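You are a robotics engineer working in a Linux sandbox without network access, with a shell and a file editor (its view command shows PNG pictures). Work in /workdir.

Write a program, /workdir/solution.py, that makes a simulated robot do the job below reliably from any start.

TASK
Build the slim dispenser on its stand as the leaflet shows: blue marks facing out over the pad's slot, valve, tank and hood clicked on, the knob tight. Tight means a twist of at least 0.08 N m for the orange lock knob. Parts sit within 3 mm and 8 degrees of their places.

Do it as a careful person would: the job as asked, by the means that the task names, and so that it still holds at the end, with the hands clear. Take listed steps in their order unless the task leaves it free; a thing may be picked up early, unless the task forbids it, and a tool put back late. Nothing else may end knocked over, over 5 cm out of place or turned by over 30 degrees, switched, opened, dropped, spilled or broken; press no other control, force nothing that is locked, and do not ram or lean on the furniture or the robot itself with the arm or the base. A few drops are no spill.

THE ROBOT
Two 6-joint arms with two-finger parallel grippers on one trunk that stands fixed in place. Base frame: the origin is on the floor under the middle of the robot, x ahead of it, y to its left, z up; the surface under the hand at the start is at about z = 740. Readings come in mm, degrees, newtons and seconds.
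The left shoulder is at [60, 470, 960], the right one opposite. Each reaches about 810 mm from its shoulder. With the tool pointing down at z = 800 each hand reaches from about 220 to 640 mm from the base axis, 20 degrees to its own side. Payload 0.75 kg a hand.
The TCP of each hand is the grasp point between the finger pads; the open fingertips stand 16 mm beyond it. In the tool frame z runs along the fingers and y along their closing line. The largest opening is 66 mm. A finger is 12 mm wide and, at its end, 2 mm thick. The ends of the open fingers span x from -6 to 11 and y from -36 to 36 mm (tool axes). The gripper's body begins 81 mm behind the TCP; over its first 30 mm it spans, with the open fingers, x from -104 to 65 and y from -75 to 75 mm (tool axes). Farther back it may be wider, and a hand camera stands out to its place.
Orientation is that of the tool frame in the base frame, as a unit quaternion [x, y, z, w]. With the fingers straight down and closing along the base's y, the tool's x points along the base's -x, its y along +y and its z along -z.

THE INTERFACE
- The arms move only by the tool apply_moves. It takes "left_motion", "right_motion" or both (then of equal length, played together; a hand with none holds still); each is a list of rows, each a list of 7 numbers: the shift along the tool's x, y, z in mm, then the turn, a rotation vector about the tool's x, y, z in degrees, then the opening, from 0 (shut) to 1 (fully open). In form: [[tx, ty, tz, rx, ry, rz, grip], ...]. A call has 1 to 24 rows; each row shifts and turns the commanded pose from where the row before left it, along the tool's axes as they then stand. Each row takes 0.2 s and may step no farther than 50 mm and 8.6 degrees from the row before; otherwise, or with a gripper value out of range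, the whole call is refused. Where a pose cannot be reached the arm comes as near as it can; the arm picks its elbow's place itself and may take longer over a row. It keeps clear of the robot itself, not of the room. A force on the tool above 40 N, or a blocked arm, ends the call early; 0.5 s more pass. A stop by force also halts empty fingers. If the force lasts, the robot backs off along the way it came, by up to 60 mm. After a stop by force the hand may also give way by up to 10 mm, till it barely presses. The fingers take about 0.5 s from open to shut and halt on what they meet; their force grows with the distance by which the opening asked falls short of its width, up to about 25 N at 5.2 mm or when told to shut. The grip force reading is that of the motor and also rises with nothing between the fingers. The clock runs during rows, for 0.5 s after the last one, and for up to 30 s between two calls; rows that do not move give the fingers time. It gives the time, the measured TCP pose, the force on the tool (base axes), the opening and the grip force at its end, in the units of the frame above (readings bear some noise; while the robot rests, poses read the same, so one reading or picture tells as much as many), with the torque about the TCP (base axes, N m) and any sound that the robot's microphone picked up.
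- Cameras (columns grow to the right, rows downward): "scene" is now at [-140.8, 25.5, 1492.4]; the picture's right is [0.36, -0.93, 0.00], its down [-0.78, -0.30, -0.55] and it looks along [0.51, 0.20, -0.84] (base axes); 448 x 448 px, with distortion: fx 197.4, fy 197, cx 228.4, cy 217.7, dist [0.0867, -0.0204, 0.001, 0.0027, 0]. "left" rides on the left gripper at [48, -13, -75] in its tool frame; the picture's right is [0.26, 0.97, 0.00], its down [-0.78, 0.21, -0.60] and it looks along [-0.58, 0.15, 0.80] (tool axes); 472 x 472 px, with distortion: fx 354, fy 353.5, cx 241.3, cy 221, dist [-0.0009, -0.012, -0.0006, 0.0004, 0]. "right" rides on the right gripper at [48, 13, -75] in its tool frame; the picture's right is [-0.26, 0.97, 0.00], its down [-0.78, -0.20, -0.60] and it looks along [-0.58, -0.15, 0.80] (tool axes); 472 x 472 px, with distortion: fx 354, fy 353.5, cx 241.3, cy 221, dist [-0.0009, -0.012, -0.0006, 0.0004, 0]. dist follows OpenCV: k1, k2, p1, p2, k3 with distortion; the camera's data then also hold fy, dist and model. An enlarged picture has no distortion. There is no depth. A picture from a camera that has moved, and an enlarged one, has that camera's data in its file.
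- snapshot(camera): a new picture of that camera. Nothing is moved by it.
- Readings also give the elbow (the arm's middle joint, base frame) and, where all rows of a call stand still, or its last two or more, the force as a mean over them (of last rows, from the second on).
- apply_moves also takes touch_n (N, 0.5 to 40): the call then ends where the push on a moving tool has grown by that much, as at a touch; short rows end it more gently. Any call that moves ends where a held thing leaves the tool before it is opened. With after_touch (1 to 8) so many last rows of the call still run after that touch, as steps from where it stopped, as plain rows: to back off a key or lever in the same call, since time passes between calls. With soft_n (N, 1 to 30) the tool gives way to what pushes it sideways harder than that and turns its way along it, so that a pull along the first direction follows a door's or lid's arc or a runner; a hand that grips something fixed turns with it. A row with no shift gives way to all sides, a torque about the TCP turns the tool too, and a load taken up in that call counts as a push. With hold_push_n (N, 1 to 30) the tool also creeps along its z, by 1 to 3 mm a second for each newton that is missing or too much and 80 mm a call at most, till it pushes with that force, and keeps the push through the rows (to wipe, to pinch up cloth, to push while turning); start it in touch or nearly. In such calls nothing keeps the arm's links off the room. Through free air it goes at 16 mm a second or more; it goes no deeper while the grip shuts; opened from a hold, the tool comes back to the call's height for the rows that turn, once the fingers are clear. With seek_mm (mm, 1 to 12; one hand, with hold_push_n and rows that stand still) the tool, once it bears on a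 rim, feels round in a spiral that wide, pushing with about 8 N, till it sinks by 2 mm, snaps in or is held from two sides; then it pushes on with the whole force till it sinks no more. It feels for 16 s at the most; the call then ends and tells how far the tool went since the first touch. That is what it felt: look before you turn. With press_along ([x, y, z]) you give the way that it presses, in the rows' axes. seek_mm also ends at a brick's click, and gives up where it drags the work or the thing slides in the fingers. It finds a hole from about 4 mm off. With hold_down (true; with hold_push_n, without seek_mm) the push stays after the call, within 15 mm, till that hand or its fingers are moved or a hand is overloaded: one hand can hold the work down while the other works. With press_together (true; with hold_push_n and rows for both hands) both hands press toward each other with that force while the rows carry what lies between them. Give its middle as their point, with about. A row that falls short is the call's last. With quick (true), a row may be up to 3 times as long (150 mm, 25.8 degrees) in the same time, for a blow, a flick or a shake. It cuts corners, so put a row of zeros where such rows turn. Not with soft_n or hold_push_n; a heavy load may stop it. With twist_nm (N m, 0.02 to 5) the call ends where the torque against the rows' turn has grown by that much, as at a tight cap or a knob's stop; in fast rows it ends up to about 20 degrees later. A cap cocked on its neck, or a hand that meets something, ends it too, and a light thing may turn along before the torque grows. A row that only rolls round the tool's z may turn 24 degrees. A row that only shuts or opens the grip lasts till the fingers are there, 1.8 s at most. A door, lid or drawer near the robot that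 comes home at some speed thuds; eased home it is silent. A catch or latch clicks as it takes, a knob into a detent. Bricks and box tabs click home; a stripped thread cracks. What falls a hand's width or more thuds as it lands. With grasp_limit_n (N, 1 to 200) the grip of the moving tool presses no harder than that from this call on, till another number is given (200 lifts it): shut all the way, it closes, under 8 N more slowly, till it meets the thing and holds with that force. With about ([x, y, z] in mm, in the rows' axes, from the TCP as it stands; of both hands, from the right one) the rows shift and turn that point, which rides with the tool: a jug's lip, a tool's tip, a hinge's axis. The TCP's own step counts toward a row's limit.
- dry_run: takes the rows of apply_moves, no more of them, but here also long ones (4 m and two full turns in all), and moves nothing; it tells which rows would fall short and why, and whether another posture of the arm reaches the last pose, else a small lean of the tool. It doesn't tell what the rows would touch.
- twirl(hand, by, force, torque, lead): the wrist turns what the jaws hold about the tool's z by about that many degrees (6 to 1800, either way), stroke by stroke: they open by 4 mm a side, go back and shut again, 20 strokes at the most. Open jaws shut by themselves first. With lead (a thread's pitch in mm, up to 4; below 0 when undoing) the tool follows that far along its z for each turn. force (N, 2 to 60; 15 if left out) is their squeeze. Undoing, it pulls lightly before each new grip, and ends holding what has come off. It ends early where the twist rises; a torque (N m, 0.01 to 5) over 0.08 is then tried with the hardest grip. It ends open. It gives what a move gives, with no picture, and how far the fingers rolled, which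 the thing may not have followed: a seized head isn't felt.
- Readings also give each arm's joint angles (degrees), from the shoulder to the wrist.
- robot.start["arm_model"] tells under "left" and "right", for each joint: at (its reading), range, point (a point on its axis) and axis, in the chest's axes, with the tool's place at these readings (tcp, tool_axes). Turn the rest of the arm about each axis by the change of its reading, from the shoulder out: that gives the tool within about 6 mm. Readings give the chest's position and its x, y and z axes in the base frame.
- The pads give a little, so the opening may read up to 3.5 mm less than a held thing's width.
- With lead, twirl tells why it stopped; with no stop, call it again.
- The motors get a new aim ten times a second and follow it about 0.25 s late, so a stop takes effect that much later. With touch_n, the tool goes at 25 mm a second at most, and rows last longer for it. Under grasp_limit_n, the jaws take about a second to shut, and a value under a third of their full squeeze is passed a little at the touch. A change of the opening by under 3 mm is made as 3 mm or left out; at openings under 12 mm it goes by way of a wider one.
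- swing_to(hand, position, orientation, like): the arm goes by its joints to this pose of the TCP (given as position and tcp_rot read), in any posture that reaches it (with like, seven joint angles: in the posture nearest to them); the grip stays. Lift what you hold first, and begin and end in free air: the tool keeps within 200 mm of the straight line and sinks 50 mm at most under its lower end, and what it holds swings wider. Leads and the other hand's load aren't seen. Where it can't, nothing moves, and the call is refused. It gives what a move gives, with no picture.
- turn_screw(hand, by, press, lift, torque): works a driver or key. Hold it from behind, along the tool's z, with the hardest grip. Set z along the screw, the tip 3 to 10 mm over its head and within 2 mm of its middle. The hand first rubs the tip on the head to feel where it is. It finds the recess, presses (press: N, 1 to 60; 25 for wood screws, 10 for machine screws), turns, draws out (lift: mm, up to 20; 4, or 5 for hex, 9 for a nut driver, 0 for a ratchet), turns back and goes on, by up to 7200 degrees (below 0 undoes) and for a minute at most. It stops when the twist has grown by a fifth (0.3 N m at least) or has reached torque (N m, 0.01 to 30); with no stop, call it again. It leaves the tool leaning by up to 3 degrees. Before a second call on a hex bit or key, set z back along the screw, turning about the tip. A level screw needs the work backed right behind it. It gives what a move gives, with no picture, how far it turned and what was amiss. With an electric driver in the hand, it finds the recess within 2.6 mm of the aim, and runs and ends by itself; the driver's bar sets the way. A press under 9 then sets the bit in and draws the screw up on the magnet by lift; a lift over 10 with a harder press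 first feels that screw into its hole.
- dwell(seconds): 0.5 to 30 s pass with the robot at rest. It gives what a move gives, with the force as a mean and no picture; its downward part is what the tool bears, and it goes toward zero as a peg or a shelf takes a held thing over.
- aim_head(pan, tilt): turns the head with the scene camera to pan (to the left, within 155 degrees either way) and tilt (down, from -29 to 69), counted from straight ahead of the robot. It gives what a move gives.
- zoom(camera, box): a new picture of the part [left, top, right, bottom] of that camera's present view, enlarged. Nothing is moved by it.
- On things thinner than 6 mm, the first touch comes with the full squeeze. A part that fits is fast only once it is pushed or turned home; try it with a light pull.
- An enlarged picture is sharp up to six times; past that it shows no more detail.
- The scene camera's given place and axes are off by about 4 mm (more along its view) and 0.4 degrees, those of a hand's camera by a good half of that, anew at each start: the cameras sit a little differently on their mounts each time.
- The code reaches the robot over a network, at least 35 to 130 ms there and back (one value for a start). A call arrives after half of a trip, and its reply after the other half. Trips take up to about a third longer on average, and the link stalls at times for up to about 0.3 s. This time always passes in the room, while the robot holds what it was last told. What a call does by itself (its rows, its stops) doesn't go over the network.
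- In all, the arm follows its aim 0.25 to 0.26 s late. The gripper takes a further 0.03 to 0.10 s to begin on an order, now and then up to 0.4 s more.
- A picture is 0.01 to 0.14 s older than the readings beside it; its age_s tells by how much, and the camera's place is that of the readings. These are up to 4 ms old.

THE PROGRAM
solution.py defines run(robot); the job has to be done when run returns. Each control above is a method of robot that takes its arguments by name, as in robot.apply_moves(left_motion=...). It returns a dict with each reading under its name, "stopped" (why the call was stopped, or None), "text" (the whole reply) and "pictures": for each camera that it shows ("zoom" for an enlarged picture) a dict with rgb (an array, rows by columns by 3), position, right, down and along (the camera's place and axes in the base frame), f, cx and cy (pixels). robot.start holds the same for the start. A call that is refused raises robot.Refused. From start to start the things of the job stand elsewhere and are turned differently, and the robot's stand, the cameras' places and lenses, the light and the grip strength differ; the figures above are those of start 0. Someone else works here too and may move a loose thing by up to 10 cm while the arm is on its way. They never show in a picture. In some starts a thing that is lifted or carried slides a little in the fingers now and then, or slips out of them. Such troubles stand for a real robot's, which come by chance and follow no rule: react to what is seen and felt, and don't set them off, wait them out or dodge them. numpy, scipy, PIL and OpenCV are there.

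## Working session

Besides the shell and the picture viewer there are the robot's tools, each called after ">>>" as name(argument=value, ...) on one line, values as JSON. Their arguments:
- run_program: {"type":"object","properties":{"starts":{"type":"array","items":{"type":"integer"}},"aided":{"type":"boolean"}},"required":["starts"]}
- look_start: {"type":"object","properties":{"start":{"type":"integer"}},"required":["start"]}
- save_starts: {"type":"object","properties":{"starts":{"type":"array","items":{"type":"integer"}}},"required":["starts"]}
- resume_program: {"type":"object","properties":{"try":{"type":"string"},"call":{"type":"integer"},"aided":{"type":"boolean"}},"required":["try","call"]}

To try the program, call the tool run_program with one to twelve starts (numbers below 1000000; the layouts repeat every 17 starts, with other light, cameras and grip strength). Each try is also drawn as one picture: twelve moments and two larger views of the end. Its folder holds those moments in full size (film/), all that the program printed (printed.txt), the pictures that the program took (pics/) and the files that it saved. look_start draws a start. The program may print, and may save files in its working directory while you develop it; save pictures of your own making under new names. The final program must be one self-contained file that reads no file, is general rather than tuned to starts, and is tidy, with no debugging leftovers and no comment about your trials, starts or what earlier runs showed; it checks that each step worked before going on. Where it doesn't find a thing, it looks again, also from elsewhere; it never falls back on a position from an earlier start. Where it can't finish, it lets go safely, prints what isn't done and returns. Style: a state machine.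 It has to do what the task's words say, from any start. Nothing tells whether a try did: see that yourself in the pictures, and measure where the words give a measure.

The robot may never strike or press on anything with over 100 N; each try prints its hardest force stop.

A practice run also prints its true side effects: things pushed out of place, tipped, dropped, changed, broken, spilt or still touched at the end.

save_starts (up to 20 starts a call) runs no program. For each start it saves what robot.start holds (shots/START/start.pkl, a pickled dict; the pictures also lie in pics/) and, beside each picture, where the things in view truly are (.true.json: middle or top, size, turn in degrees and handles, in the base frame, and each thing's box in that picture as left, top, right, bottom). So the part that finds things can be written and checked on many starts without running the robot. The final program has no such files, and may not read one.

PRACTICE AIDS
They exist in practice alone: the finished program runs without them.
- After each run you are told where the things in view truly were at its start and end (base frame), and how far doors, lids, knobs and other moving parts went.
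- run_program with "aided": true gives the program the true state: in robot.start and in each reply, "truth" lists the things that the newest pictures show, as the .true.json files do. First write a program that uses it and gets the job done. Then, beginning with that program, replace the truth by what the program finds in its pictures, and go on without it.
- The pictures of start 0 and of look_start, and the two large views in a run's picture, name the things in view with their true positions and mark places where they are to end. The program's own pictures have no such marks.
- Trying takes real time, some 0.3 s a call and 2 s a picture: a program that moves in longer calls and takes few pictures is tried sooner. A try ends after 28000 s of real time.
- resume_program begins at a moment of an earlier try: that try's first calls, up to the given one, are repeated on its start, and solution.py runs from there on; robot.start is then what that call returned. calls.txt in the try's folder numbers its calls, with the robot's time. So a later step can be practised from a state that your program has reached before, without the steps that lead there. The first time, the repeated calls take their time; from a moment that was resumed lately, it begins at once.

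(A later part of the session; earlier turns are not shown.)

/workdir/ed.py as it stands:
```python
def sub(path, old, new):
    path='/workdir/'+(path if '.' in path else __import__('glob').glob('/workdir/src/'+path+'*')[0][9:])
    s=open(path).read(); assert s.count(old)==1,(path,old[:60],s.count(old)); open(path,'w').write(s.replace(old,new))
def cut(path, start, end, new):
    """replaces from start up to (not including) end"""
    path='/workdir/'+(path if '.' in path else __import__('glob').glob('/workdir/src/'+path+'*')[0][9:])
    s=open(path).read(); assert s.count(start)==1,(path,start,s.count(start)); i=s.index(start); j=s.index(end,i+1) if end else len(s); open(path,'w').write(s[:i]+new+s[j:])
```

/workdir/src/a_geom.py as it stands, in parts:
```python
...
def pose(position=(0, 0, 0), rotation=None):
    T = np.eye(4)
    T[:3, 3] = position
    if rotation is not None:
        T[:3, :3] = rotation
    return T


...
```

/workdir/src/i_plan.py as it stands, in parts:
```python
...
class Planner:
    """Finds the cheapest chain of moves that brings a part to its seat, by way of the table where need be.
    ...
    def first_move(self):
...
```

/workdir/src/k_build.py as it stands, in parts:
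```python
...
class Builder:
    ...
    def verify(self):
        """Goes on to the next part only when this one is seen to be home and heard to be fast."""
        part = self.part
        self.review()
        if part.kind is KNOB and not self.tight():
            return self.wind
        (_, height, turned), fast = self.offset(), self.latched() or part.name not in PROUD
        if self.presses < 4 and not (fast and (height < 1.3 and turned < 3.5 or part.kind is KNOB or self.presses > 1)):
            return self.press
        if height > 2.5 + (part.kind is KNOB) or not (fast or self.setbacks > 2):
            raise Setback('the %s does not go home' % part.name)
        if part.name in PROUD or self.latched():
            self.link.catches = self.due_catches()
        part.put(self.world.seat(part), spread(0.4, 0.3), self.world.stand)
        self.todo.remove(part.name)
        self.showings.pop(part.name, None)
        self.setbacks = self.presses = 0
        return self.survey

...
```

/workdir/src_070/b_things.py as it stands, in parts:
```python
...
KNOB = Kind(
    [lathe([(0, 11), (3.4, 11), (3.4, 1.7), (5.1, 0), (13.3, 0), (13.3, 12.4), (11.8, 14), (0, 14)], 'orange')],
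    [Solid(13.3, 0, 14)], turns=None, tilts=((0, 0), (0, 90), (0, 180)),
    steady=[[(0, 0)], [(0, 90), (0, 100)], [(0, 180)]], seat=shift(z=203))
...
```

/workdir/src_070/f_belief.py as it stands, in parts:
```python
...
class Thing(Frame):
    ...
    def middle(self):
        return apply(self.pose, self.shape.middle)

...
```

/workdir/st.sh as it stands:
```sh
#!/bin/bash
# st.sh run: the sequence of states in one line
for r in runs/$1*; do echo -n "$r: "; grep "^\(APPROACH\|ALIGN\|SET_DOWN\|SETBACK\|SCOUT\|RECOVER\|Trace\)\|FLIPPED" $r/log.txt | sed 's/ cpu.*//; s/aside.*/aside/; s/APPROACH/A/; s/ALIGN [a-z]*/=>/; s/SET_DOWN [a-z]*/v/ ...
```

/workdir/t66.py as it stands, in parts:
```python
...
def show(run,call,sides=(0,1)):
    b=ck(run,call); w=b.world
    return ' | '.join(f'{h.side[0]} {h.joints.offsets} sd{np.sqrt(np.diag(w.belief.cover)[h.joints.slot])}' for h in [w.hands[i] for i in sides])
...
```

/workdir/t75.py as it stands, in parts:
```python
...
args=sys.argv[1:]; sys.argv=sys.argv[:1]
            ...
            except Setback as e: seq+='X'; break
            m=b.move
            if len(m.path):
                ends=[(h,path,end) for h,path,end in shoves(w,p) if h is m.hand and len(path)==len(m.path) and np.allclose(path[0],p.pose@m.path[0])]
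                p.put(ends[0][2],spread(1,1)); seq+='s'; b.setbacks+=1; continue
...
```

```bash
cd /workdir; grep "^VERIFY knob\|^VERIFY hood" runs/072_start136/log.txt | head -5;  grep -h "^VERIFY knob" runs/072_start1[234]*/log.txt | cut -c1-40 | tr '\n' ';'; echo; grep -m1 -n "knob does not go home" -B14 runs/072_start136/log.txt | sed 's/  */ /g' | cut -c1-170; for s in 136 140; do grep -m1 "faces the wrong way" -B8 -A1 runs/072_start$s/log.txt | sed 's/  */ /g' | cut -c1-170; ./st.sh 072_start$s; done; cat mc1.txt
```

```text
VERIFY hood [ 0.8 -0.5  0.4] 3 cpu141 #558
VERIFY knob [0.3 5.9 0.3] 3 cpu155 #613
VERIFY knob [1.3 2.5 0.3] 2 cpu170 #812
VERIFY knob [1.1 2.2 1. ] 3 cpu172 #828
VERIFY knob [1.3 2.6 0.6] 3 cpu175 #849
VERIFY knob [0.4 5.2 0.4] 2 cpu142 #637;VERIFY knob [0.8 0.5 0.8] 2 cpu159 #853;VERIFY knob [1.4 1.1 1.1] 3 cpu160 #868;VERIFY knob [0.3 5.6 0.9] 3 cpu113 #536;VERIFY knob [ 0.8 -0.6  2.5] 2 cpu130 #7;VERIFY knob [1.1 0.8 1.1] 3 cpu133 #797;VERIFY knob [0.8 4.9 0.9] 3 cpu224 #712;VERIFY knob [1.6 0.9 0.6] 2 cpu234 #917;VERIFY knob [2.  2.6 0.9] 3 cpu236 #933;VERIFY knob [2.  1.5 1.3] 3 cpu240 #954;VERIFY knob [0.3 5.4 0.5] 3 cpu146 #652;VERIFY knob [ 1.3 -0.2  2.6] 2 cpu161 #8;VERIFY knob [1.4 1.2 1.1] 3 cpu163 #881;VERIFY knob [0.2 5.7 0.2] 2 cpu258 #681;VERIFY knob [1.5 0.2 0.8] 2 cpu271 #935;VERIFY knob [1.3 0.9 1.1] 3 cpu273 #951;VERIFY knob [0.4 5.3 0.4] 3 cpu116 #585;VERIFY knob [1.3 0.3 0.2] 2 cpu132 #820;VERIFY knob [1.5 1.1 1.4] 3 cpu135 #837;VERIFY knob [1.1 5.1 0.7] 2 cpu167 #770;VERIFY knob [1.3 0.3 0.3] 2 cpu180 #1006;VERIFY knob [1.5 0.9 1.4] 3 cpu182 #1022;VERIFY knob [0.3 5.9 0.3] 3 cpu155 #613;VERIFY knob [1.3 2.5 0.3] 2 cpu170 #812;VERIFY knob [1.1 2.2 1. ] 3 cpu172 #828;VERIFY knob [1.3 2.6 0.6] 3 cpu175 #849;VERIFY knob [1.3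 2.7 0.7] 3 cpu179 #870;VERIFY knob [1.3 2.6 0.7] 3 cpu182 #890;VERIFY knob [1.3 2.7 0.7] 3 cpu185 #911;VERIFY knob [1.5 2.7 0.8] 3 cpu188 #932;VERIFY knob [1.3 2.6 0.7] 3 cpu192 #953;VERIFY knob [1.3 2.7 0.7] 3 cpu195 #973;VERIFY knob [1.4 2.7 0.8] 3 cpu198 #994;VERIFY knob [1.3 2.7 0.6] 3 cpu201 #1015;VERIFY knob [0.2 5.5 0.5] 3 cpu121 #568;VERIFY knob [ 0.6 -0.7  2. ] 2 cpu141 #8;VERIFY knob [ 0.8 -0.1  0.5] 3 cpu143 #8;VERIFY knob [0.4 6.  0.3] 3 cpu228 #684;VERIFY knob [1.3 1.6 1.9] 2 cpu241 #888;VERIFY knob [0.5 1.  1.3] 3 cpu244 #903;VERIFY knob [0.3 6.  0.3] 2 cpu128 #612;VERIFY knob [0.5 1.4 0.6] 2 cpu148 #805;VERIFY knob [0.5 1.7 0.9] 3 cpu151 #821;VERIFY knob [0.5 5.6 0.9] 2 cpu109 #521;VERIFY knob [0.6 1.3 0.6] 2 cpu123 #727;VERIFY knob [0.5 1.6 0.9] 3 cpu126 #743;
1369- t1163 l1 at[423.8 87.7 962.6] lag[ 4.9 2.2 -19.8 -0.2 0.1 0.2] F[ 2.8 -2.9 1.7] w39.3 
1370- t1164 l1 at[423.8 87.7 961.7] lag[ 4.5 2.6 -19.2 -0.2 0.1 0.2] F[ 3.1 -3.6 2.5] w39.3 
1371- t1165 l1 at[423.8 87.8 961.7] lag[ 4.2 2.8 -19.4 -0.2 0.1 0. ] F[ 3.6 -3.5 2.9] w39.3 
1372- t1166 l1 at[423.5 88.1 961.6] lag[ 4.2 2.8 -19.7 -0.2 0.1 0. ] F[ 3.2 -3.5 4.2] w39.3 
1373- t1167 l4 at[422. 89.6 961.1] lag[ 2.9 1.7 -35.9 1.6 1.5 -0.2] F[-2.1 2.1 10.1] w39.3 
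1374- t1168 l4 at[422.3 89.2 961. ] lag[ 0.7 4.4 -45. 2.4 2.6 -0.1] F[ 1.5 -2. 15.8] w39.3 
1375- t1170 l4 at[422.2 88.9 960.2] lag[ -0.4 5.9 -53.2 3.4 3.2 -0.2] F[ 2.1 -2.7 20.6] w39.3 heard: snap 
1376- t1171 l4 at[422.2 88.8 960.4] lag[ 2.5 1.9 -31.1 1.1 1.2 -0.2] F[ 2.2 -2.3 10.2] w39.3 
1377- t1174 l9 at[ 423.7 86.6 1037. ] lag[ 4.3 -2.5 -22. -0.1 0.2 -0.5] F[-4.4 5.5 -3. ] w39.3 
1378-VERIFY knob [1.1 2.2 1. ] 3 cpu172 #828
1379- TRUE body(420, 90, 852, 0, -91) hood(420, 90, 935, 0, 89) knob(420, 90, 950, 0, -180)
1380- 271 True hood s=0.96 p=1.00 v=0.67 d=[-0.2 -0.1 -2.4 0.4 -0.5 -0. ] seat[0.4 0.1 1.2] [-0.1 0.1 -0.6]
1381- 271 True knob s=0.84 p=1.00 v=1.00 d=[-0.3 0.3 1.4 -0.1 -0. -0.4] seat[-0.5 1. 4.8] [-0.8 -0.3 73.1]
1382- 271 True stand s=0.84 p=1.00 v=0.05 d=[-0.1 -0.2 -0. -0.1 0.1 0.1] 
1383:SETBACK the knob does not go home
 81 True tank s=0.73 p=1.00 v=0.95 d=[ 0.1 0. 0.1 -0. -0.1 0. ] at[360. 167.7 900.7] inhand[ 0.1 0.1 -0.1] [ 0.1 -0. 0.2]
 t256 l7 at[ 420.3 113.3 1021.4] lag[ 0.4 -2.8 0.6 -0.5 -0.3 0.3] F[-1.6 1.9 -1. ] w58.5 
 TRUE body(416, 89, 944, 2, 90)
 82 True tank s=0.71 p=1.00 v=0.95 d=[-0. 0. -0. -0.1 0.1 0.2] seat[-4.5 0.9 90.8] [0.3 0.9 0. ] inhand[ 0. 0.1 -0.2] [0.3 0. 0.1]
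 FLIPPED tank
 83 True tank s=0.57 p=0.58 v=0.94 d=[ 0.3 -1.3 0.1 -0.1 0.3 -0.4] seat[-4.8 -0.5 91.1] [ 1.8 -0.4 179.7] inhand[ 5. 0.4 13.4] [-168.6 0.7 62.4]
 84 True tank s=0.72 p=1.00 v=0.95 d=[ 0. 0. 0. -0. -0. 0.] seat[-4.7 -0.5 91.1] [ 1.7 -0.4 179.7] inhand[ 5. 0.4 13.4] [-168.6 0.6 62.4]
 84 True stand s=0.76 p=1.00 v=0.48 d=[ 1. -0.2 -1.4 0.1 0.1 -0. ] 
SETBACK the tank faces the wrong way
RECOVER cpu55 #221
runs/072_start136: A nozzle L 24 25 0.0;=> L 23.9 25 0.0;A pump L 28 25 0.1;=> L 28.0 25 0.0;A valve R 22 35 0.7;=> R 21.9 35 0.6;A tank L 59 20 5.4;      FLIPPED tank;SETBACK the tank faces the wrong way;RECOVER;v L 60.0 69 11.8 aside;A tank L 59 20 12.8 aside;v L 59.6 21 10.9 aside;A tank R 59 35 5.6;=> R 59.6 34 1.7;A pad L 46 55 3.5;=> L 46.4 55 1.2;A strainer L 40.6 23 1.6;=> L 40.6 23 1.6;A hood L 56 15 0.8;=> L 56.2 15 0.1;=> L 56.2 15 0.1;A knob L 26.6 25 0.1;=> L 27.2 25 0.0;SETBACK the knob does not go home;RECOVER;SETBACK the knob does not go home;RECOVER;SETBACK the knob does not go home;RECOVER;SETBACK the knob does not go home;RECOVER;SETBACK the knob does not go home;RECOVER;SETBACK the knob does not go home;RECOVER;SETBACK the knob does not go home;RECOVER;SETBACK the knob does not go home;RECOVER;SETBACK the knob does not go home;RECOVER;SETBACK the knob does not go home;RECOVER;
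 t333 l6 at[ 419.1 105. 1031.7] lag[-0.1 -4.3 5.2 -0.8 -0.6 -0.2] F[-3.5 2.2 -1.6] w58.1 
 TRUE body(421, 89, 949, 0, 90)
 91 True tank s=0.74 p=1.00 v=0.58 d=[-0.1 -0. 0. -0.1 0.2 0.2] seat[-0.1 -2.2 97.2] [-0.5 0.1 0.2] inhand[0. 0.1 0. ] [-0.1 -0.2 -0.2]
 TRUE body(421, 88, 949, 0, 90)
 FLIPPED tank
 92 True tank s=0.56 p=0.58 v=0.92 d=[ 1.9 0.4 -0.3 0.1 -0.5 -0.1] seat[ 2.3 -1.7 97.2] [ 0.5 -0.7 -179.9] inhand[-7.2 0.2 9.7] [144.5 -1.2 106.9]
 93 True tank s=0.73 p=1.00 v=0.59 d=[-0. 0. 0. 0. -0. -0.] seat[ 2.2 -1.7 97.2] [ 0.5 -0.7 -179.9] inhand[-7.2 0.2 9.7] [144.6 -1.2 106.8]
 93 None stand 
SETBACK the tank faces the wrong way
RECOVER cpu85 #258
runs/072_start140: A nozzle R 24 35 0.5;=> R 23.7 35 0.6;A pump L 28 35 0.1;=> L 28.0 36 0.1;A valve R 22 35 0.4;=> R 21.8 35 0.4;A tank L 59 35 9.3 aside;SETBACK the tank slipped;RECOVER;A tank L 59 35 3.1;      FLIPPED tank;SETBACK the tank faces the wrong way;RECOVER;v L 59.6 54 7.6 aside;A tank L 56 25 0.4;SETBACK the tank does not show in the fingers;RECOVER;SETBACK the tank does not show in the fingers;RECOVER;SETBACK the tank slipped;RECOVER;v L 5.8 5 6.2 aside;A tank L 56 45 9.8 aside;v L 56.9 45 6.3 aside;A tank L 56 25 0.3;=> L 56.9 25 0.0;A pad L 46 55 3.1;=> L 46.4 55 1.3;A strainer L 40.6 25 0.0;=> L 40.5 25 0.0;A hood L 56 15 4.7;=> L 56.5 16 0.6;A knob L 26.6 25 0.0;=> L 27.6 25 0.0;
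2 | [520. -60.] | 9s | tank ll | hood lr | knob l arc27
3 | [420. -10.] | 38s | tank ll | knob l arc27
4 | [470. -10.] | 75s | tank ll | knob l arc27
5 | [520. -10.] | 42s | tank ll | knob r arc21
6 | [420.  40.] | 44s | tank r | knob l arc29
7 | [470.  40.] | 48s | tank lr | knob l arc25
8 | [520.  40.] | 35s | tank l | knob l arc25
9 | [420.  90.] | 48s | tank l | knob l arc37
10 | [470.  90.] | 73s | tank ll | pad rl | knob l arc29
11 | [520.  90.] | 54s | tank ll | pad rl | knob l arc27
12 | [420. 140.] | 27s | tank l | knob l arc37
13 | [470. 140.] | 40s | tank ll | knob l arc37
14 | [520. 140.] | 25s | tank l | knob l arc31
15 | [420. -60.] | 37s | tank l | knob r arc33
16 | [470. -60.] | 44s | tank r | hood lr | knob l arc27
17 | [520. -60.] | 36s | tank r | hood lr | knob l arc27
18 | [420. -10.] | 50s | tank lr | knob l arc27
19 | [470. -10.] | 39s | tank l | hood ll | knob l arc27
20 | [520. -10.] | 29s | tank r | knob l arc21
21 | [420.  40.] | 37s | tank l | knob l arc29
22 | [470.  40.] | 27s | tank l | knob l arc25
23 | [520.  40.] | 37s | tank ll | hood ll | knob l arc25
24 | [420.  90.] | 37s | tank ll | knob l arc37
25 | [470.  90.] | 64s | tank l | pad rl | knob l arc29
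26 | [520.  90.] | 43s | tank l | pad rl | knob l arc27
27 | [420. 140.] | 49s | tank ll | knob l arc37
28 | [470. 140.] | 35s | tank ll | knob l arc37
29 | [520. 140.] | 18s | tank l | knob l arc31
30 | [420. -60.] | 41s | tank l | hood lr | knob l arc33
31 | [470. -60.] | 23s | tank lr | hood lr | knob l arc27
32 | [520. -60.] | 11s | tank l | hood lr | knob l arc27
33 | [420. -10.] | 13s | tank lr | knob r arc27
34 | [470. -10.] | 12s | tank ll | knob l arc27
35 | [520. -10.] | 12s | tank lr | knob r arc21
36 | [420.  40.] | 10s | tank l | knob l arc29
37 | [470.  40.] | 10s | tank l | knob l arc25
38 | [520.  40.] | 9s | tank ll | knob l arc25
39 | [420.  90.] | 12s | tank ll | knob l arc37
40 | [470.  90.] | 13s | tank l | pad rl | knob l arc29
41 | [520.  90.] | 14s | tank lll | pad rl | knob l arc27
42 | [420. 140.] | 10s | tank ll | knob l arc37
43 | [470. 140.] | 7s | tank l | knob l arc37
44 | [520. 140.] | 7s | tank ll | knob l arc31
45 | [420. -60.] | 10s | tank lr | knob r arc33
46 | [470. -60.] | 8s | tank l | hood lr | knob r arc27
47 | [520. -60.] | 9s | tank ll | hood lr | knob l arc27
48 | [420. -10.] | 9s | tank ll | knob r arc27
49 | [470. -10.] | 7s | tank ll | knob l arc27
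50 | [520. -10.] | 5s | tank ll | knob l arc21
51 | [420.  40.] | 8s | tank ll | knob l arc29
52 | [470.  40.] | 5s | tank l | knob l arc25
53 | [520.  40.] | 5s | tank ll | knob l arc25
54 | [420.  90.] | 7s | tank ll | knob l arc37
55 | [470.  90.] | 27s | tank ll | pad rllllllX[300, 0, 772]75 | knob l arc29
56 | [520.  90.] | 8s | tank ll | pad rl | knob l arc27
57 | [420. 140.] | 7s | tank ll | knob l arc37
58 | [470. 140.] | 8s | tank lr | knob l arc37
59 | [520. 140.] | 8s | tank ll | knob l arc31
```

```bash
cd /workdir && grep "^RUN_DOWN\|^TIGHTEN" runs/072_start136/log.txt | cut -c1-44 | awk 'NR%2' | tr '\n' ';'; grep -n "^KNOB" -A5 src/b_things.py; python vs.py 072_start136 262 268 271 272 c4 s470
```

```text
RUN_DOWN knob [0.2 7.3 0.5] 3 cpu158 #620;RUN_DOWN knob [0.9 7.6 1. ] 3 cpu159 #636;RUN_DOWN knob [1.  7.1 1. ] 2 cpu161 #653;RUN_DOWN knob [1.1 6.  0.9] 2 cpu162 #670;RUN_DOWN knob [1.1 5.  1.1] 2 cpu163 #687;RUN_DOWN knob [1.  4.  1.2] 2 cpu164 #705;RUN_DOWN knob [1.  3.  1.1] 2 cpu166 #723;RUN_DOWN knob [1.  2.3 0.9] 2 cpu167 #740;RUN_DOWN knob [1.  2.1 1. ] 2 cpu168 #758;TIGHTEN [1.  2.1 1. ] None [] cpu168 #767;TIGHTEN [1.4 2.5 0.5] 0.03134459154902261 [0;TIGHTEN [0.9 2.3 0.2] 0.03134459154902261 [0;110:KNOB = Kind(
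111-    [lathe([(0, 11), (3.4, 11), (3.4, 1.7), (5.1, 0), (13.3, 0), (13.3, 12.4), (11.8, 14), (0, 14)], 'orange')],
112-    [Solid(13.3, 0, 14)], turns=None, tilts=((0, 0), (0, 90), (0, 180)),
113-    steady=[[(0, 0)], [(0, 90), (0, 100)], [(0, 180)]], seat=shift(z=203))
114-
115-MARKS = dict(                           # points on the blue marks, which look along -x
```

View /tmp/a.png

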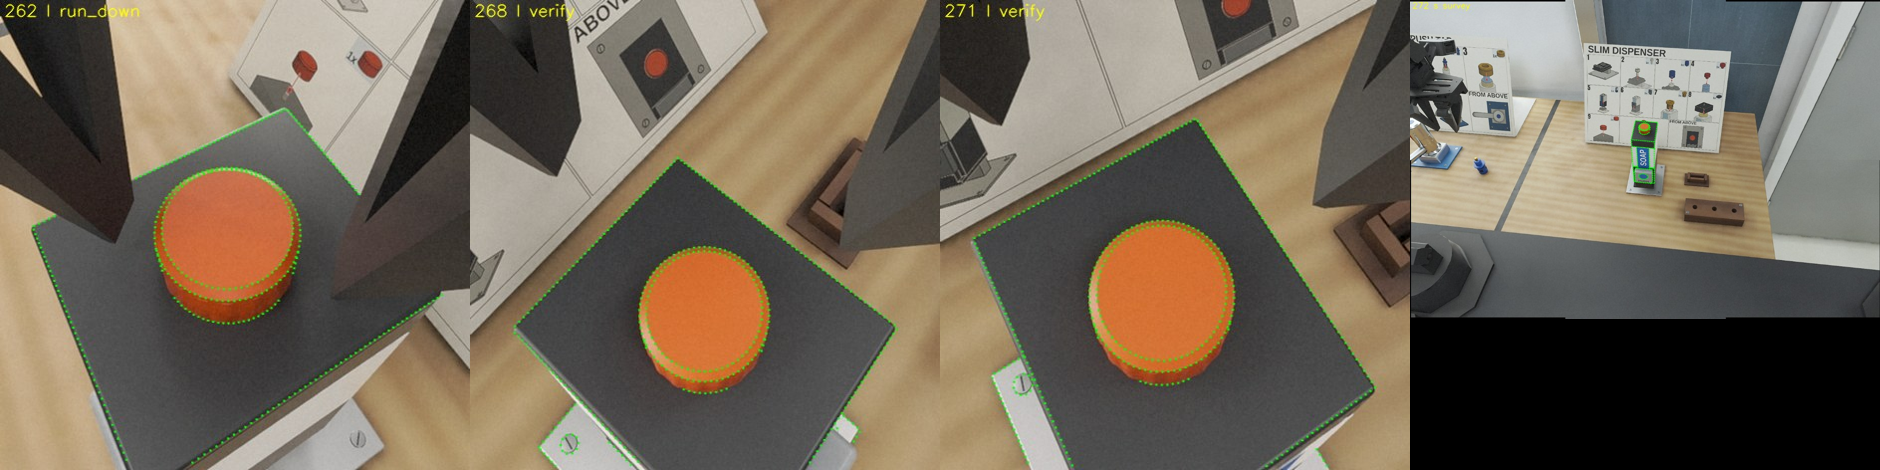

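```bash
cd /workdir && cat > e1.py <<'E'
from ed import *
sub('k', "        if height > 2.5 + (part.kind is KNOB) or not", "        if height > (5 if part.kind is KNOB else 2.5) or not")
sub('t75.py', "            m=b.move\n", "            m=b.move\n            if len(args)>2 and name==args[2]: pl=Planner(w,p); print(p.middle.round(),p.pose[:3,2].round(1),p.pose[:3,0].round(1),show(pl,pl.first_move()))\n")
E
python e1.py; python t75.py 55 56 pad;  python t75.py 40 41 pad
```

```text
[485. -55. 776.] [0. 0. 1.] [1. 0. 0.] 11.1 [[-171, -92]]r46(25,15)+l46(-20,70)
[300.  -0. 772.] [0.  0.2 1. ] [ 0.3  1.  -0.2] 10.1 [[-171, -92]]l46(25,25)+l46(-20,70)
[300.  -0. 772.] [0.  0.2 1. ] [ 0.3  1.  -0.2] 10.1 [[-171, -92]]l46(25,25)+l46(-20,70)
[300.  -0. 772.] [0.  0.2 1. ] [ 0.3  1.  -0.2] 10.1 [[-171, -92]]l46(25,25)+l46(-20,70)
[300.  -0. 772.] [0.  0.2 1. ] [ 0.3  1.  -0.2] 10.1 [[-171, -92]]l46(25,25)+l46(-20,70)
[300.  -0. 772.] [0.  0.2 1. ] [ 0.3  1.  -0.2] 10.1 [[-171, -92]]l46(25,25)+l46(-20,70)
[300.  -0. 772.] [0.  0.2 1. ] [ 0.3  1.  -0.2] 10.1 [[-171, -92]]l46(25,25)+l46(-20,70)
55 | [470.  90.] | 89s | tank ll | pad rllllllX[300, 0, 772]75 | knob l arc29
[485. -55. 776.] [0. 0. 1.] [1. 0. 0.] 11.1 [[-171, -57]]r46(25,15)+l46(-20,70)
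[300.  35. 772.] [0.  0.2 1. ] [ 0.3  1.  -0.2] 3.7 []l46(25,35)
40 | [470.  90.] | 22s | tank l | pad rl | knob l arc29
```

```bash
cd /workdir && sed -n '62,113p' src/b_things.py | cut -c1-170; ./st.sh 072_start131 | tr ';' '\n' | grep -A3 "A pad"
```

```text
PANEL = shift(-21.5, 0, 134.5) @ spin(y=-60)
LEAFLET = Kind(
    [moved(prism([(150, 210, 0), (0, 0, 0)], 'white'), PANEL)],
    [Solid((151, 210), -5, 0, placed=PANEL), Solid((97, 210), 0, 4)])

NOZZLE = Kind(
    [lathe([(0, 0), (2, 0), (5.15, 5.6), (5.15, 29), (12, 29), (12, 40), (7.4, 40), (5.9, 38.6), (5.9, 31.8), (0, 31.8)], 'white')],
    [Solid(5.2, 0, 29), Solid(12, 29, 40)], turns=None, tilts=((0, 0), (0, 73.7), (0, 180)),
    steady=[[(0, 73.7), (0, 105)], [(0, 180)]], seat=shift(z=22))

PUMP = Kind(
    [lathe([(0, 0), (3.6, 0), (5.15, 2), (5.15, 8), (14.1, 8), (14.1, 24), (13.5, 24), (13.5, 36), (7.4, 36), (5.9, 34.6),
            (5.9, 27.5), (0, 27.5)], 'blue')],
    [Solid(5.2, 0, 8), Solid(14, 8, 36)], turns=None, tilts=((0, 0), (0, 90), (0, 180)),
    steady=[[(0, 90), (0, 105)], [(0, 180)]], seat=shift(z=54))

VALVE = Kind(
    [lathe([(0, 0), (3.6, 0), (5.15, 2), (5.15, 8), (11, 8), (11, 18), (10, 19), (0, 19)], 'red'), dot(3.9, 19, 'dark')],
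    [Solid(5.2, 0, 8), Solid(11, 8, 19)], turns=None, tilts=((0, 0), (0, 47), (0, 90), (0, 180)),
    steady=[[(0, 47), (0, 100)], [(0, 180)]], seat=shift(z=82.3))

TANK = Kind(
    [prism([(33, 28, 66), (33, 28, 142), (29.5, 24.4, 142), (29.5, 24.4, 148), (0, 0, 148)], 'white'),
     prism([(0, 0, 63), (29.9, 24.9, 63), (29.9, 24.9, 0), (33, 28, 0), (33, 28, 66)], 'dark'),
     lathe([(21.1, 148), (21.1, 152.1), (17.9, 152.1), (16.5, 150.7), (16.5, 148.1)], 'white'),
     on_front(prism([(71, 15.5, 0), (0, 0, 0)], 'blue'), -33, 71)],
    [Solid((33, 28), 63, 142), Solid((29.5, 24.5), 142, 148), Solid(21, 148, 152)]
    + [Solid((1.5, 28), 0, 63, (x, 0)) for x in (-31.5, 31.5)] + [Solid((33, 1.5), 0, 63, (0, y)) for y in (-26.5, 26.5)],
    tilts=((90, 0), (-90, 0), (0, 0), (0, 90), (0, -90), (0, 180)), usual=2,
    steady=[[(90, 0)], [(-90, 0)], [(0, 0)]], seat=shift(z=36))

PAD = Kind(
    [pillow(6.9, 23, 17, 63, 3.1, 'grey'), block(2.8, 18.5, 0, 17, 'grey'), on_front(dot(12.1, 0, 'blue'), -6.9, 46.3)],
    [Solid((7, 23), 17, 63), Solid((3, 18.5), 0, 17)], tilts=((0, 90), (0, -90), (90, 0), (-90, 0), (0, 180)),
    steady=[[(0, 90), (0, 10), (70, 90), (-70, 90)], [(0, -90)]], seat=shift(-41.6, 0, 36))

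STRAINER = Kind(
    [lathe([(0, 0), (13, 0), (15.1, 2), (15.1, 26.2), (20.3, 26.2), (20.3, 37), (12.9, 37), (12.9, 3), (0, 3)], 'yellow')],
    [Solid(15.1, 0, 26), Solid(20.4, 26, 37)], turns=None, tilts=((0, 0), (0, 78), (0, 180)),
    steady=[[(0, 0)], [(0, 78), (0, 100)], [(0, 180)]], seat=shift(z=160.6))

HOOD = Kind(
    [prism([(0, 0, 21), (30, 25, 21), (30, 25, 0), (32.95, 27.9, 0), (32.95, 27.9, 24), (0, 0, 24)], 'dark'),
     lathe([(3.05, 24), (3.05, 32.7), (2, 34), (0, 34)], 'steel', sides=16)],
    [Solid((33, 28), 0, 24), Solid(3, 24, 34)], turns=(0, 180), tilts=((0, 0), (159, 0), (0, 162), (90, 0), (0, 90)),
    steady=[[(0, 0)], [(0, 90)]], seat=shift(z=178))

KNOB = Kind(
    [lathe([(0, 11), (3.4, 11), (3.4, 1.7), (5.1, 0), (13.3, 0), (13.3, 12.4), (11.8, 14), (0, 14)], 'orange')],
    [Solid(13.3, 0, 14)], turns=None, tilts=((0, 0), (0, 90), (0, 180)),
    steady=[[(0, 0)], [(0, 90), (0, 100)], [(0, 180)]], seat=shift(z=203))
A pad R 46 25 11.5 aside
v R 46.4 25 11.5 aside
A pad R 46 20 8.9 aside
v R 46.4 20 9.1 aside
A pad L 46 20 2.1
=> L 46.4 19 1.6
A strainer L 40.6 25 0.0
=> L 40.1 26 0.0
```

```bash
cd /workdir; wc src/*.py; cat src/i_plan.py
```

```text
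   235   1295  10133 src/a_geom.py
   180   1446  10044 src/b_things.py
   347   2233  17892 src/c_vision.py
    71    462   3866 src/d_kin.py
   166    929   7726 src/e_arm.py
   152    737   6142 src/f_belief.py
   219   1272  10293 src/g_hand.py
   380   2677  22398 src/h_world.py
   313   2547  19141 src/i_plan.py
   559   3096  27718 src/k_build.py
  2622  16694 135353 total


# --------------------------------------------------------------------------- choosing hands, grips and places

STANDOFF = 80.0                         # how far back from a grip the hand takes its first look
LIFT = 35.0
PLAYS = (18, 9)                         # by how much the jaws open wider than a part, as a rule and in a tight spot
LEANS = (15, 25, 35, 45, 55, 70, 90, 110, 125, 135, 145, 155)           # of the tool against a part's z
SPARE_LEANS = (50, 62, 80, 100, 118, 130)
REGRIP = 4.0                            # the price of putting a part down and taking it anew
HOLDS = dict(                           # the width between the fingers, and from where to where along the part's z
    nozzle=(24, 29, 40), pump=(28, 13, 36), valve=(22, 8, 19), tank=(56, 112, 142), pad=(46, 38, 61),
    strainer=(40.6, 26, 37), hood=(56, 4, 24), knob=(26.6, 0.5, 14))
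PASSING = dict(                         # how far above its seat a part clears all that it goes into or over
    nozzle=29, pump=8, valve=8, tank=66, pad=16, strainer=26, hood=20, knob=9)


class Grip:
    """The tool's pose in a part's frame. With leeway, the part may be let go that many mm over the table."""

    def __init__(self, T, width, cost=0.0, play=PLAYS[0], leeway=0):
        self.pose, self.width, self.cost, self.leeway, self.opening = T, width, cost, leeway, min(width + play, WIDEST)


@lru_cache
def grips(name):
    """The grips on a part, leaving out those that its symmetry repeats. The tank is as broad as the jaws open, so
    lying flat it is taken by the step under its neck or by the wall at its open end. Where the hood's sides are out
    of reach, its stud will do, and a pad that stands on its edge is taken by its faces."""
    kind, (width, low, high) = PARTS[name], HOLDS[name]
    found = []
    for lean in (0, 180, *np.outer(LEANS + SPARE_LEANS * (kind is not TANK), (1, -1)).flat):
        sine, cosine = np.sin(np.radians(lean)), np.cos(np.radians(lean))
        z = (low + high) / 2 - max((high - low) / 2 - 1.3 - 5 * abs(sine), 0) * np.clip(2 * cosine, -1, 1)
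        found.append(Grip(leaning((2 * sine, 0, z), 0, lean), width, float(abs(lean) in SPARE_LEANS)))
        if kind is TANK and abs(lean) <= 70:
            found.append(Grip(leaning((0, -8 * sine, 143 + abs(lean) / 12), 90, lean), 59, 1.0))
        if kind is TANK and abs(lean) >= 125:
            found += [Grip(leaning((x, 16 * sine, 14 * cosine ** 2 + 2), 90, lean), 3, 1.0) for x in (-31.5, 31.5)]
        if kind is PAD and 45 <= abs(lean) <= 135:
            found.append(Grip(leaning((0, -8 * sine, 40), 90, lean), 13.8, 1.0))
        if kind is HOOD and abs(lean) >= 110:
            found.append(Grip(leaning((2 * sine, 0, 11), 0, lean), width, 2.0))
        if kind is HOOD and lean in (25, 35, 45, 55):
            found += [Grip(spin(z=a) @ leaning((4 * sine, 0, 25.3 + 5 * sine), 0, lean), 6, 5.0) for a in range(0, 180, 20)]
    if kind is TANK:
        found += [Grip(leaning((0, -15 * np.sign(lean), 143 + abs(lean) / 12), 90, lean), 59, 2.0)
                  for lean in np.outer((45, 55, 70, 79), (1, -1)).flat]
    if kind.turns == (0,):
        found += [Grip(spin(z=180) @ grip.pose, grip.width, grip.cost) for grip in found]
    return [grip for grip in found if min(
        solid.distance(np.eye(4), apply(grip.pose, gripper_points(grip.opening)[0])).min() for solid in kind.solids) > 0.3]


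def alike(kind, T, rolls=(0,)):
    """The poses that look the same as T, as far as they can be gripped."""
    turns = kind.turns or heading(-T[2]) + (np.arange(0, 360, 15) if abs(T[2, 2]) > 0.95 else np.add.outer((0, 180), rolls).ravel())
    return np.array([T @ spin(z=a) for a in turns])


def rise(world, part):
    """How far a part is lifted before it may go sideways."""
    off_seat = part.middle - apply(world.stand.pose @ part.kind.seat, part.shape.middle)
    return max(LIFT, PASSING[part.name] + 20 - off_seat[2]) if np.hypot(off_seat[0], off_seat[1]) < 20 else LIFT


class Move:
    """A hand takes a part with a grip and brings it to a goal, which is its seat or a place on the table; or it
    shoves the part with its fingers shut, along a path that is given in the part's frame."""

    def __init__(self, cost, part, hand, grip, goal=None, seats=False, path=()):
        self.cost, self.part, self.hand, self.grip, self.goal, self.seats = cost, part, hand, grip, goal, seats
        self.start, self.path = part.pose, path


class Planner:
    """Finds the cheapest chain of moves that brings a part to its seat, by way of the table where need be.

    Place 0 is where the part is, place 1 its seat and the others lie on the table. Each place has a row for each of
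    the poses that look alike there, and `prices` holds what it costs a hand to be at a row with a grip. The prices
    are varied after setbacks, so that another way gets its turn. With `shun`, the first move has to end on the table
    and well away from that point; with `anywhere`, no more has to follow. With `starts`, the part is taken to be at
    whichever of those poses suits best."""

    def __init__(self, world, part, setbacks=0, without=(), shun=None, anywhere=False, starts=()):
        self.world, self.part, self.without, self.shun, self.anywhere = world, part, [part, *without], shun, anywhere
        self.ample, self.grips = 20 if starts else 8, grips(part.name)
        holder = next((hand for hand in world.hands if hand.held is part), None)
        if holder:
            facing = spin(z=0 if part.kind.turns else heading(part.local[1, :3]) - 90)
            self.grips = self.grips + [Grip(inv(part.local @ facing), holder.held_width + 1.5, leeway=3)]
        self.whims = np.random.default_rng(setbacks).random((2, 1, len(self.grips))) * min(0.7 * max(setbacks - 1, 0), 3)
        self.rows, self.places = np.zeros((0, 4, 4)), np.zeros(0, int)
        self.prices, self.checked, self.plays = np.zeros((2, 0, len(self.grips)), np.float32), set(), {}
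        here = [[part.pose @ facing]] if holder else [alike(part.kind, T, (0, -12, 12, -24, 24)) for T in starts or [part.pose]]
        self.add(np.concatenate(here)[None], rise(world, part))
        self.add(alike(part.kind, world.stand.pose @ part.kind.seat)[None], PASSING[part.name] + 20)
        if holder:
            self.prices[:, 0] = np.inf
            self.prices[world.hands.index(holder), 0, -1] = 0
            self.checked.add((world.hands.index(holder), 0, len(self.grips) - 1))

    def add(self, poses, lift, extra=0.0):
        """Adds places, each given as its rows, which may have extra prices."""
        rows, first = poses.reshape(-1, 4, 4), self.places[-1] + 1 if len(self.places) else 0
        prices = np.concatenate([self.awkwardness(some, lift) for some in np.array_split(rows, len(rows) // 500 + 1)], 1)
        prices += self.whims + np.broadcast_to(extra, poses.shape[:2]).reshape(-1, 1)
        self.places = np.r_[self.places, first + np.repeat(np.arange(len(poses)), poses.shape[1])]
        self.rows, self.prices = np.r_[self.rows, rows], np.concatenate([self.prices, prices], 1)

    def awkwardness(self, rows, lift):
        """The price of each hand at each of these rows with each grip, whatever else is on the table."""
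        tools = rows[:, None] @ np.array([grip.pose for grip in self.grips])
        lean = np.degrees(np.arccos(np.clip(-tools[..., 2, 2], -1, 1))) * np.where(tools[..., 2, 0] < 0.01, 1, -1)
        base = (np.minimum(abs(lean - 25), abs(lean + 25) + 20) / 40) ** 2 + [grip.cost for grip in self.grips]
        base += (tools[..., 2, 1] / 0.3) ** 2
        usable = (abs(lean) < 75) & (abs(tools[..., 2, 1]) < 0.45)
        usable &= tools[..., 2, :3] @ TIP + tools[..., 2, 3] - 5 * abs(tools[..., 2, 0]) + [grip.leeway for grip in self.grips] > TABLE
        usable[usable] = (tools[usable][:, 2, :3] @ BODY_SHAPE.points.T).min(-1) + tools[usable][:, 2, 3] > TABLE + 8
        prices, T = np.full((2, *base.shape), np.inf, np.float32), tools[usable]
        for i, hand in enumerate(self.world.hands):
            prices[i][usable] = base[usable] + hand.strain(T) + hand.strain(backed(T, STANDOFF)) / 2 + hand.strain(raised(T, lift)) / 2
        return prices

    def add_table(self):
        world, kind = self.world, self.part.kind
        spots = apply(world.stand.pose, list(product(range(-200, 161, 30), range(-300, 401, 35), [2])))
        spots = spots[np.minimum(world.inset(spots), world.spare(spots, self.without)) > 25]
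        box = np.array(list(product(*np.linspace(kind.shape.low, kind.shape.high, 3).T)))
        for rests in kind.steady:
            span = 360 if abs(rests[0][2, 2]) < 0.99 else 360 // len(kind.turns) if kind.turns else 1
            turned = np.array([np.concatenate([alike(kind, spin(z=yaw) @ T) for T in rests]) for yaw in range(0, span, 15)])
            outline = spots[:, None, None] + np.array([apply(T, box) * (1, 1, 0) for T in turned[:, 0]])
            room = np.minimum(world.inset(outline) + 10, world.spare(outline, self.without)).min(-1)
            poses = np.array([shift(x, y, TABLE) for x, y, _ in spots])[:, None, None] @ turned
            tipping = 2.0 * (np.arange(turned.shape[1]) * len(rests) >= turned.shape[1])
            brink = np.maximum(60 + 1.5 * apply(rests[0], box)[:, 2].max() - world.inset(spots), 0) / 100
            detour = np.linalg.norm(spots - self.part.middle, axis=1) + np.linalg.norm(spots - world.stand.middle, axis=1)
            price = (np.maximum(50 - room, 0) / 25) ** 2 + (brink ** 2 + detour / 400)[:, None]
            self.add(poses[room > 14], LIFT, price[room > 14, None] + tipping)

    def tightness(self, i, row, k):
        """The price of the room that a hand has at a row, coming and going with its fingers open."""
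        hand, grip = self.world.hands[i], self.grips[k]
        T, idle = raised(self.rows[row] @ grip.pose, grip.leeway * (self.places[row] > 1)), self.world.other(hand).home
        postures = [hand.posture(P) for P in [backed(T, back) for back in (0, 10, 30, 55, STANDOFF)] + [raised(T, LIFT)]]
        for surcharge, play in enumerate([12] if self.places[row] else PLAYS):
            opening = min(grip.width + play, WIDEST)
            spares = list(takewhile(lambda spare: spare >= 0, (
                -1 if q is None else self.world.clearance(hand, q, opening, self.without, other_at=idle) for q in postures)))
            if len(spares) == len(postures):
                self.plays[i, row, k] = play
                return surcharge + 2 * (max(self.ample - min(spares[1:]), 0) / 8) ** 2
        return np.inf

    def chain(self):
        """The cheapest chain at present prices: its cost, and the hand, row and grip at which each move starts and ends."""
        starts = np.searchsorted(self.places, np.arange(self.places[-1] + 1))
        value = np.full(len(starts), np.inf, np.float32)
        for _ in range(4):
            value[:2], value[2:] = (np.inf, 0), 0 if self.anywhere else value[2:]
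            arriving = self.prices + value[self.places, None]
            leaving = self.prices + arriving.min(1, keepdims=True)
            value = REGRIP + np.minimum.reduceat(leaving.min((0, 2)), starts)
        steps, place, cost = [], 0, None
        while place != 1 and len(steps) < (2 if self.anywhere else 8):
            ends = arriving
            if place == 0 and self.shun is not None:
                near = (self.places == 1) | (np.linalg.norm(self.rows[:, :2, 3] - self.shun[:2], axis=1) < 140)
                ends = np.where(near[:, None], np.inf, arriving)
            rows = np.nonzero(self.places == place)[0]
            total = self.prices[:, rows] + ends.min(1, keepdims=True)
            i, row, k = np.unravel_index(total.argmin(), total.shape)
            cost = total.min() if cost is None else cost
            if cost == np.inf:
                break
            steps += [(i, rows[row], k), (i, ends[i, :, k].argmin(), k)]
            place = self.places[steps[-1][1]]
        return cost, steps

    def check(self, steps):
        for step in set(steps) - self.checked:
            self.prices[step] += self.tightness(*step)
            self.checked.add(step)

    def solved(self):
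        """The cheapest chain whose every step has had its room checked. Where the way out of the first place is
        blocked, the next cheapest ones are checked along with it."""
        first = self.prices[:, :np.sum(self.places == 0)]
        for _ in range(400):
            cost, steps = self.chain()
            if self.checked.issuperset(steps):
                return cost, steps
            self.check(steps)
            if self.prices[steps[0]] == np.inf:
                ranked = zip(*np.unravel_index(np.argsort(first, None)[:np.isfinite(first).sum()], first.shape))
                self.check([step for step in ranked if step not in self.checked][:12])
        return np.inf, []

    def best(self):
        cost, steps = self.solved()
        if cost <= REGRIP + 2 or np.isinf(self.prices[:, self.places == 0]).all():
            return cost, steps
        self.add_table()
        return self.solved()

    def first_move(self):
        cost, steps = self.best()
        if not steps:
            return None
        (i, start, k), (_, end, _) = steps[:2]
        grip = self.grips[k]
        turned = inv(self.part.pose) @ self.rows[start]
        return Move(cost, self.part, self.world.hands[i], Grip(turned @ grip.pose, grip.width, play=self.plays.get(steps[0], 0)),
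                    inv(self.world.stand.pose) @ self.rows[end] @ inv(turned), self.places[end] == 1)


def shoves(world, part):
    """The ways in which shut fingers can slide or swing a part over the table, each as the hand, the tool's poses
    and the part's likely pose at the end. Pushed off its middle, it turns about a point on the other side of that."""
    half, level = (part.shape.high - part.shape.low) / 2, np.argsort(abs(part.pose[2, :3]))[:2]

    def free(swing):
        points = apply(swing @ part.pose, part.kind.surface)
        return world.spare(points, [part]).min() > -8 and world.inset(points).min() > -0.3 * part.shape.radius

    def track(hand, tips, aside, lean):
        """The tool's poses over these points, as far as there is room; the first one lies clear of the part."""
        def roomy(T, without=(part,)):
            return hand.strain(T) < 3 and world.clearance(hand, hand.posture(T), 0, without, other_at=world.other(hand).home) > 1

        poses = [leaning(tip, heading(part.middle - hand.chain.shoulder) + aside, lean) for tip in tips]
        return list(takewhile(roomy, poses)) if all(roomy(backed(poses[0], mm), ()) for mm in (0, 40, STANDOFF)) else []

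    for (i, j), side, share in product((level, level[::-1]), (1, -1), (-0.7, 0.001, 0.7)):
        way, off = side * unit(part.pose[:3, i] * (1, 1, 0)), share * half[j] * unit(part.pose[:3, j] * (1, 1, 0))
        pivot = part.middle - off * np.mean(half[level] ** 2) / (off @ off)
        tip = part.middle + off - way * (half[i] + 7)
        rate = np.degrees(1 / np.cross(tip - pivot, way)[2])
        swings = list(takewhile(free, (turned_about(np.eye(4), pivot, turn(UP * rate * mm)) for mm in range(0, 130, 10))))
        hand, path = None, []
        for run_up, aside, lean, one in product((18, 7), (0, -30, 30, -60, 60, -90, 90), (0, 20, 40, -15), world.hands):
            if len(path) < len(swings) - 2:
                longer = track(one, [tip - run_up * way] + [apply(M, tip) for M in swings], aside, lean)
                hand, path = (one, longer) if len(longer) > len(path) else (hand, path)
        yield from ((hand, path[:n + 2], swings[n] @ part.pose) for n in range(2, len(path) - 1))


def best_shove(world, part, setbacks):
    """The shove after which a part is easiest to bring to its seat, or else the one that gets it most into the open."""
    def openness(T):
        points = apply(T, part.kind.surface)
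        return np.minimum(world.spare(points, [part]), world.inset(points)).mean()

    options = list(shoves(world, part))
    if not options:
        return None
    planner = Planner(world, part, setbacks, starts=[end for _, _, end in options])
    cost, steps = planner.best()
    best = steps[0][1] * len(options) // np.sum(planner.places == 0) if steps else np.argmax([openness(end) for _, _, end in options])
    hand, path, end = options[best]
    if not steps and openness(end) < openness(part.pose) + 3:
        return None
    return Move(cost, part, hand, Grip(inv(part.pose) @ path[0], 30), path=inv(part.pose) @ path)


def cheapest(options, surcharge):
    """The best of the pairs of price and option, once a costly surcharge is added to those that could still win."""
    best = np.inf, None
    for cost, option in sorted(options, key=lambda pair: pair[0]):
        if cost >= best[0] - 0.1:
            break
        best = min(best, (cost + surcharge(option), option), key=lambda pair: pair[0])
    return best


def vantage(world, hand, points, leans, distances, dislike=lambda way: 0, other_at=None):
    """A pose from which the hand's camera sees the points, at a price for each way of looking at them. It leaves room
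    for the other arm, where that is and in the posture `other_at`."""
    centre, mount, other = points.mean(0), hand.camera.local, world.other(hand)
    sight = unit(mount[:3, 2] - 0.33 * mount[:3, 1])
    blockers = [(thing.shape, thing.pose) for thing in world.known([other.held])] + other.blockers(False)
    options = []
    for aside, lean, distance in product(range(-90, 91, 15), leans, distances):
        T = leaning((0, 0, 0), heading(centre - hand.chain.shoulder) + aside, lean)
        way = T[:3, :3] @ sight
        T[:3, 3] = centre - way * distance - T[:3, :3] @ mount[:3, 3]
        options.append((hand.strain(T) + distance / 200 + way[2] ** 2 + dislike(way), T))

    def surcharge(T):
        if any(world.clearance(hand, hand.posture(T), WIDEST, other_at=q) < room for q, room in ((other.q, 20), (other_at, 8))):
            return np.inf
        return 8 * blocked(apply(T, mount[:3, 3]), points, blockers).mean()

    return cheapest(options, surcharge)[1]


def widest_arc(world, part, point, opening):
    """The hand that can circle farthest round an upright with its fingertips at a point on it, and its poses on the
    way, clockwise and relative to that point. The less the tool leans, the truer it runs."""
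    options = []
    for hand, lean in product(world.hands, (0, 15, 25, 35, 45, 55)):
        def easy(T):
            T = pose(point) @ T
            return (hand.strain(T) < 2.5 and hand.elbow(backed(T, 45)) > 34
                    and world.clearance(hand, hand.posture(raised(T, 10)), opening, [part], other_at=world.other(hand).home) > 2)

        poses = [leaning((0, 0, 0), heading(point - hand.chain.shoulder) + aside, lean) for aside in range(90, -91, -5)]
        arcs = [list(arc) for good, arc in groupby(poses, easy) if good]
        options += [(5 * len(arc) - 1.5 * lean, hand, arc) for arc in arcs]
    if not options:
        raise Setback('no hand can get at the top of the %s' % part.name)
    return max(options, key=lambda option: option[0])[1:]
```

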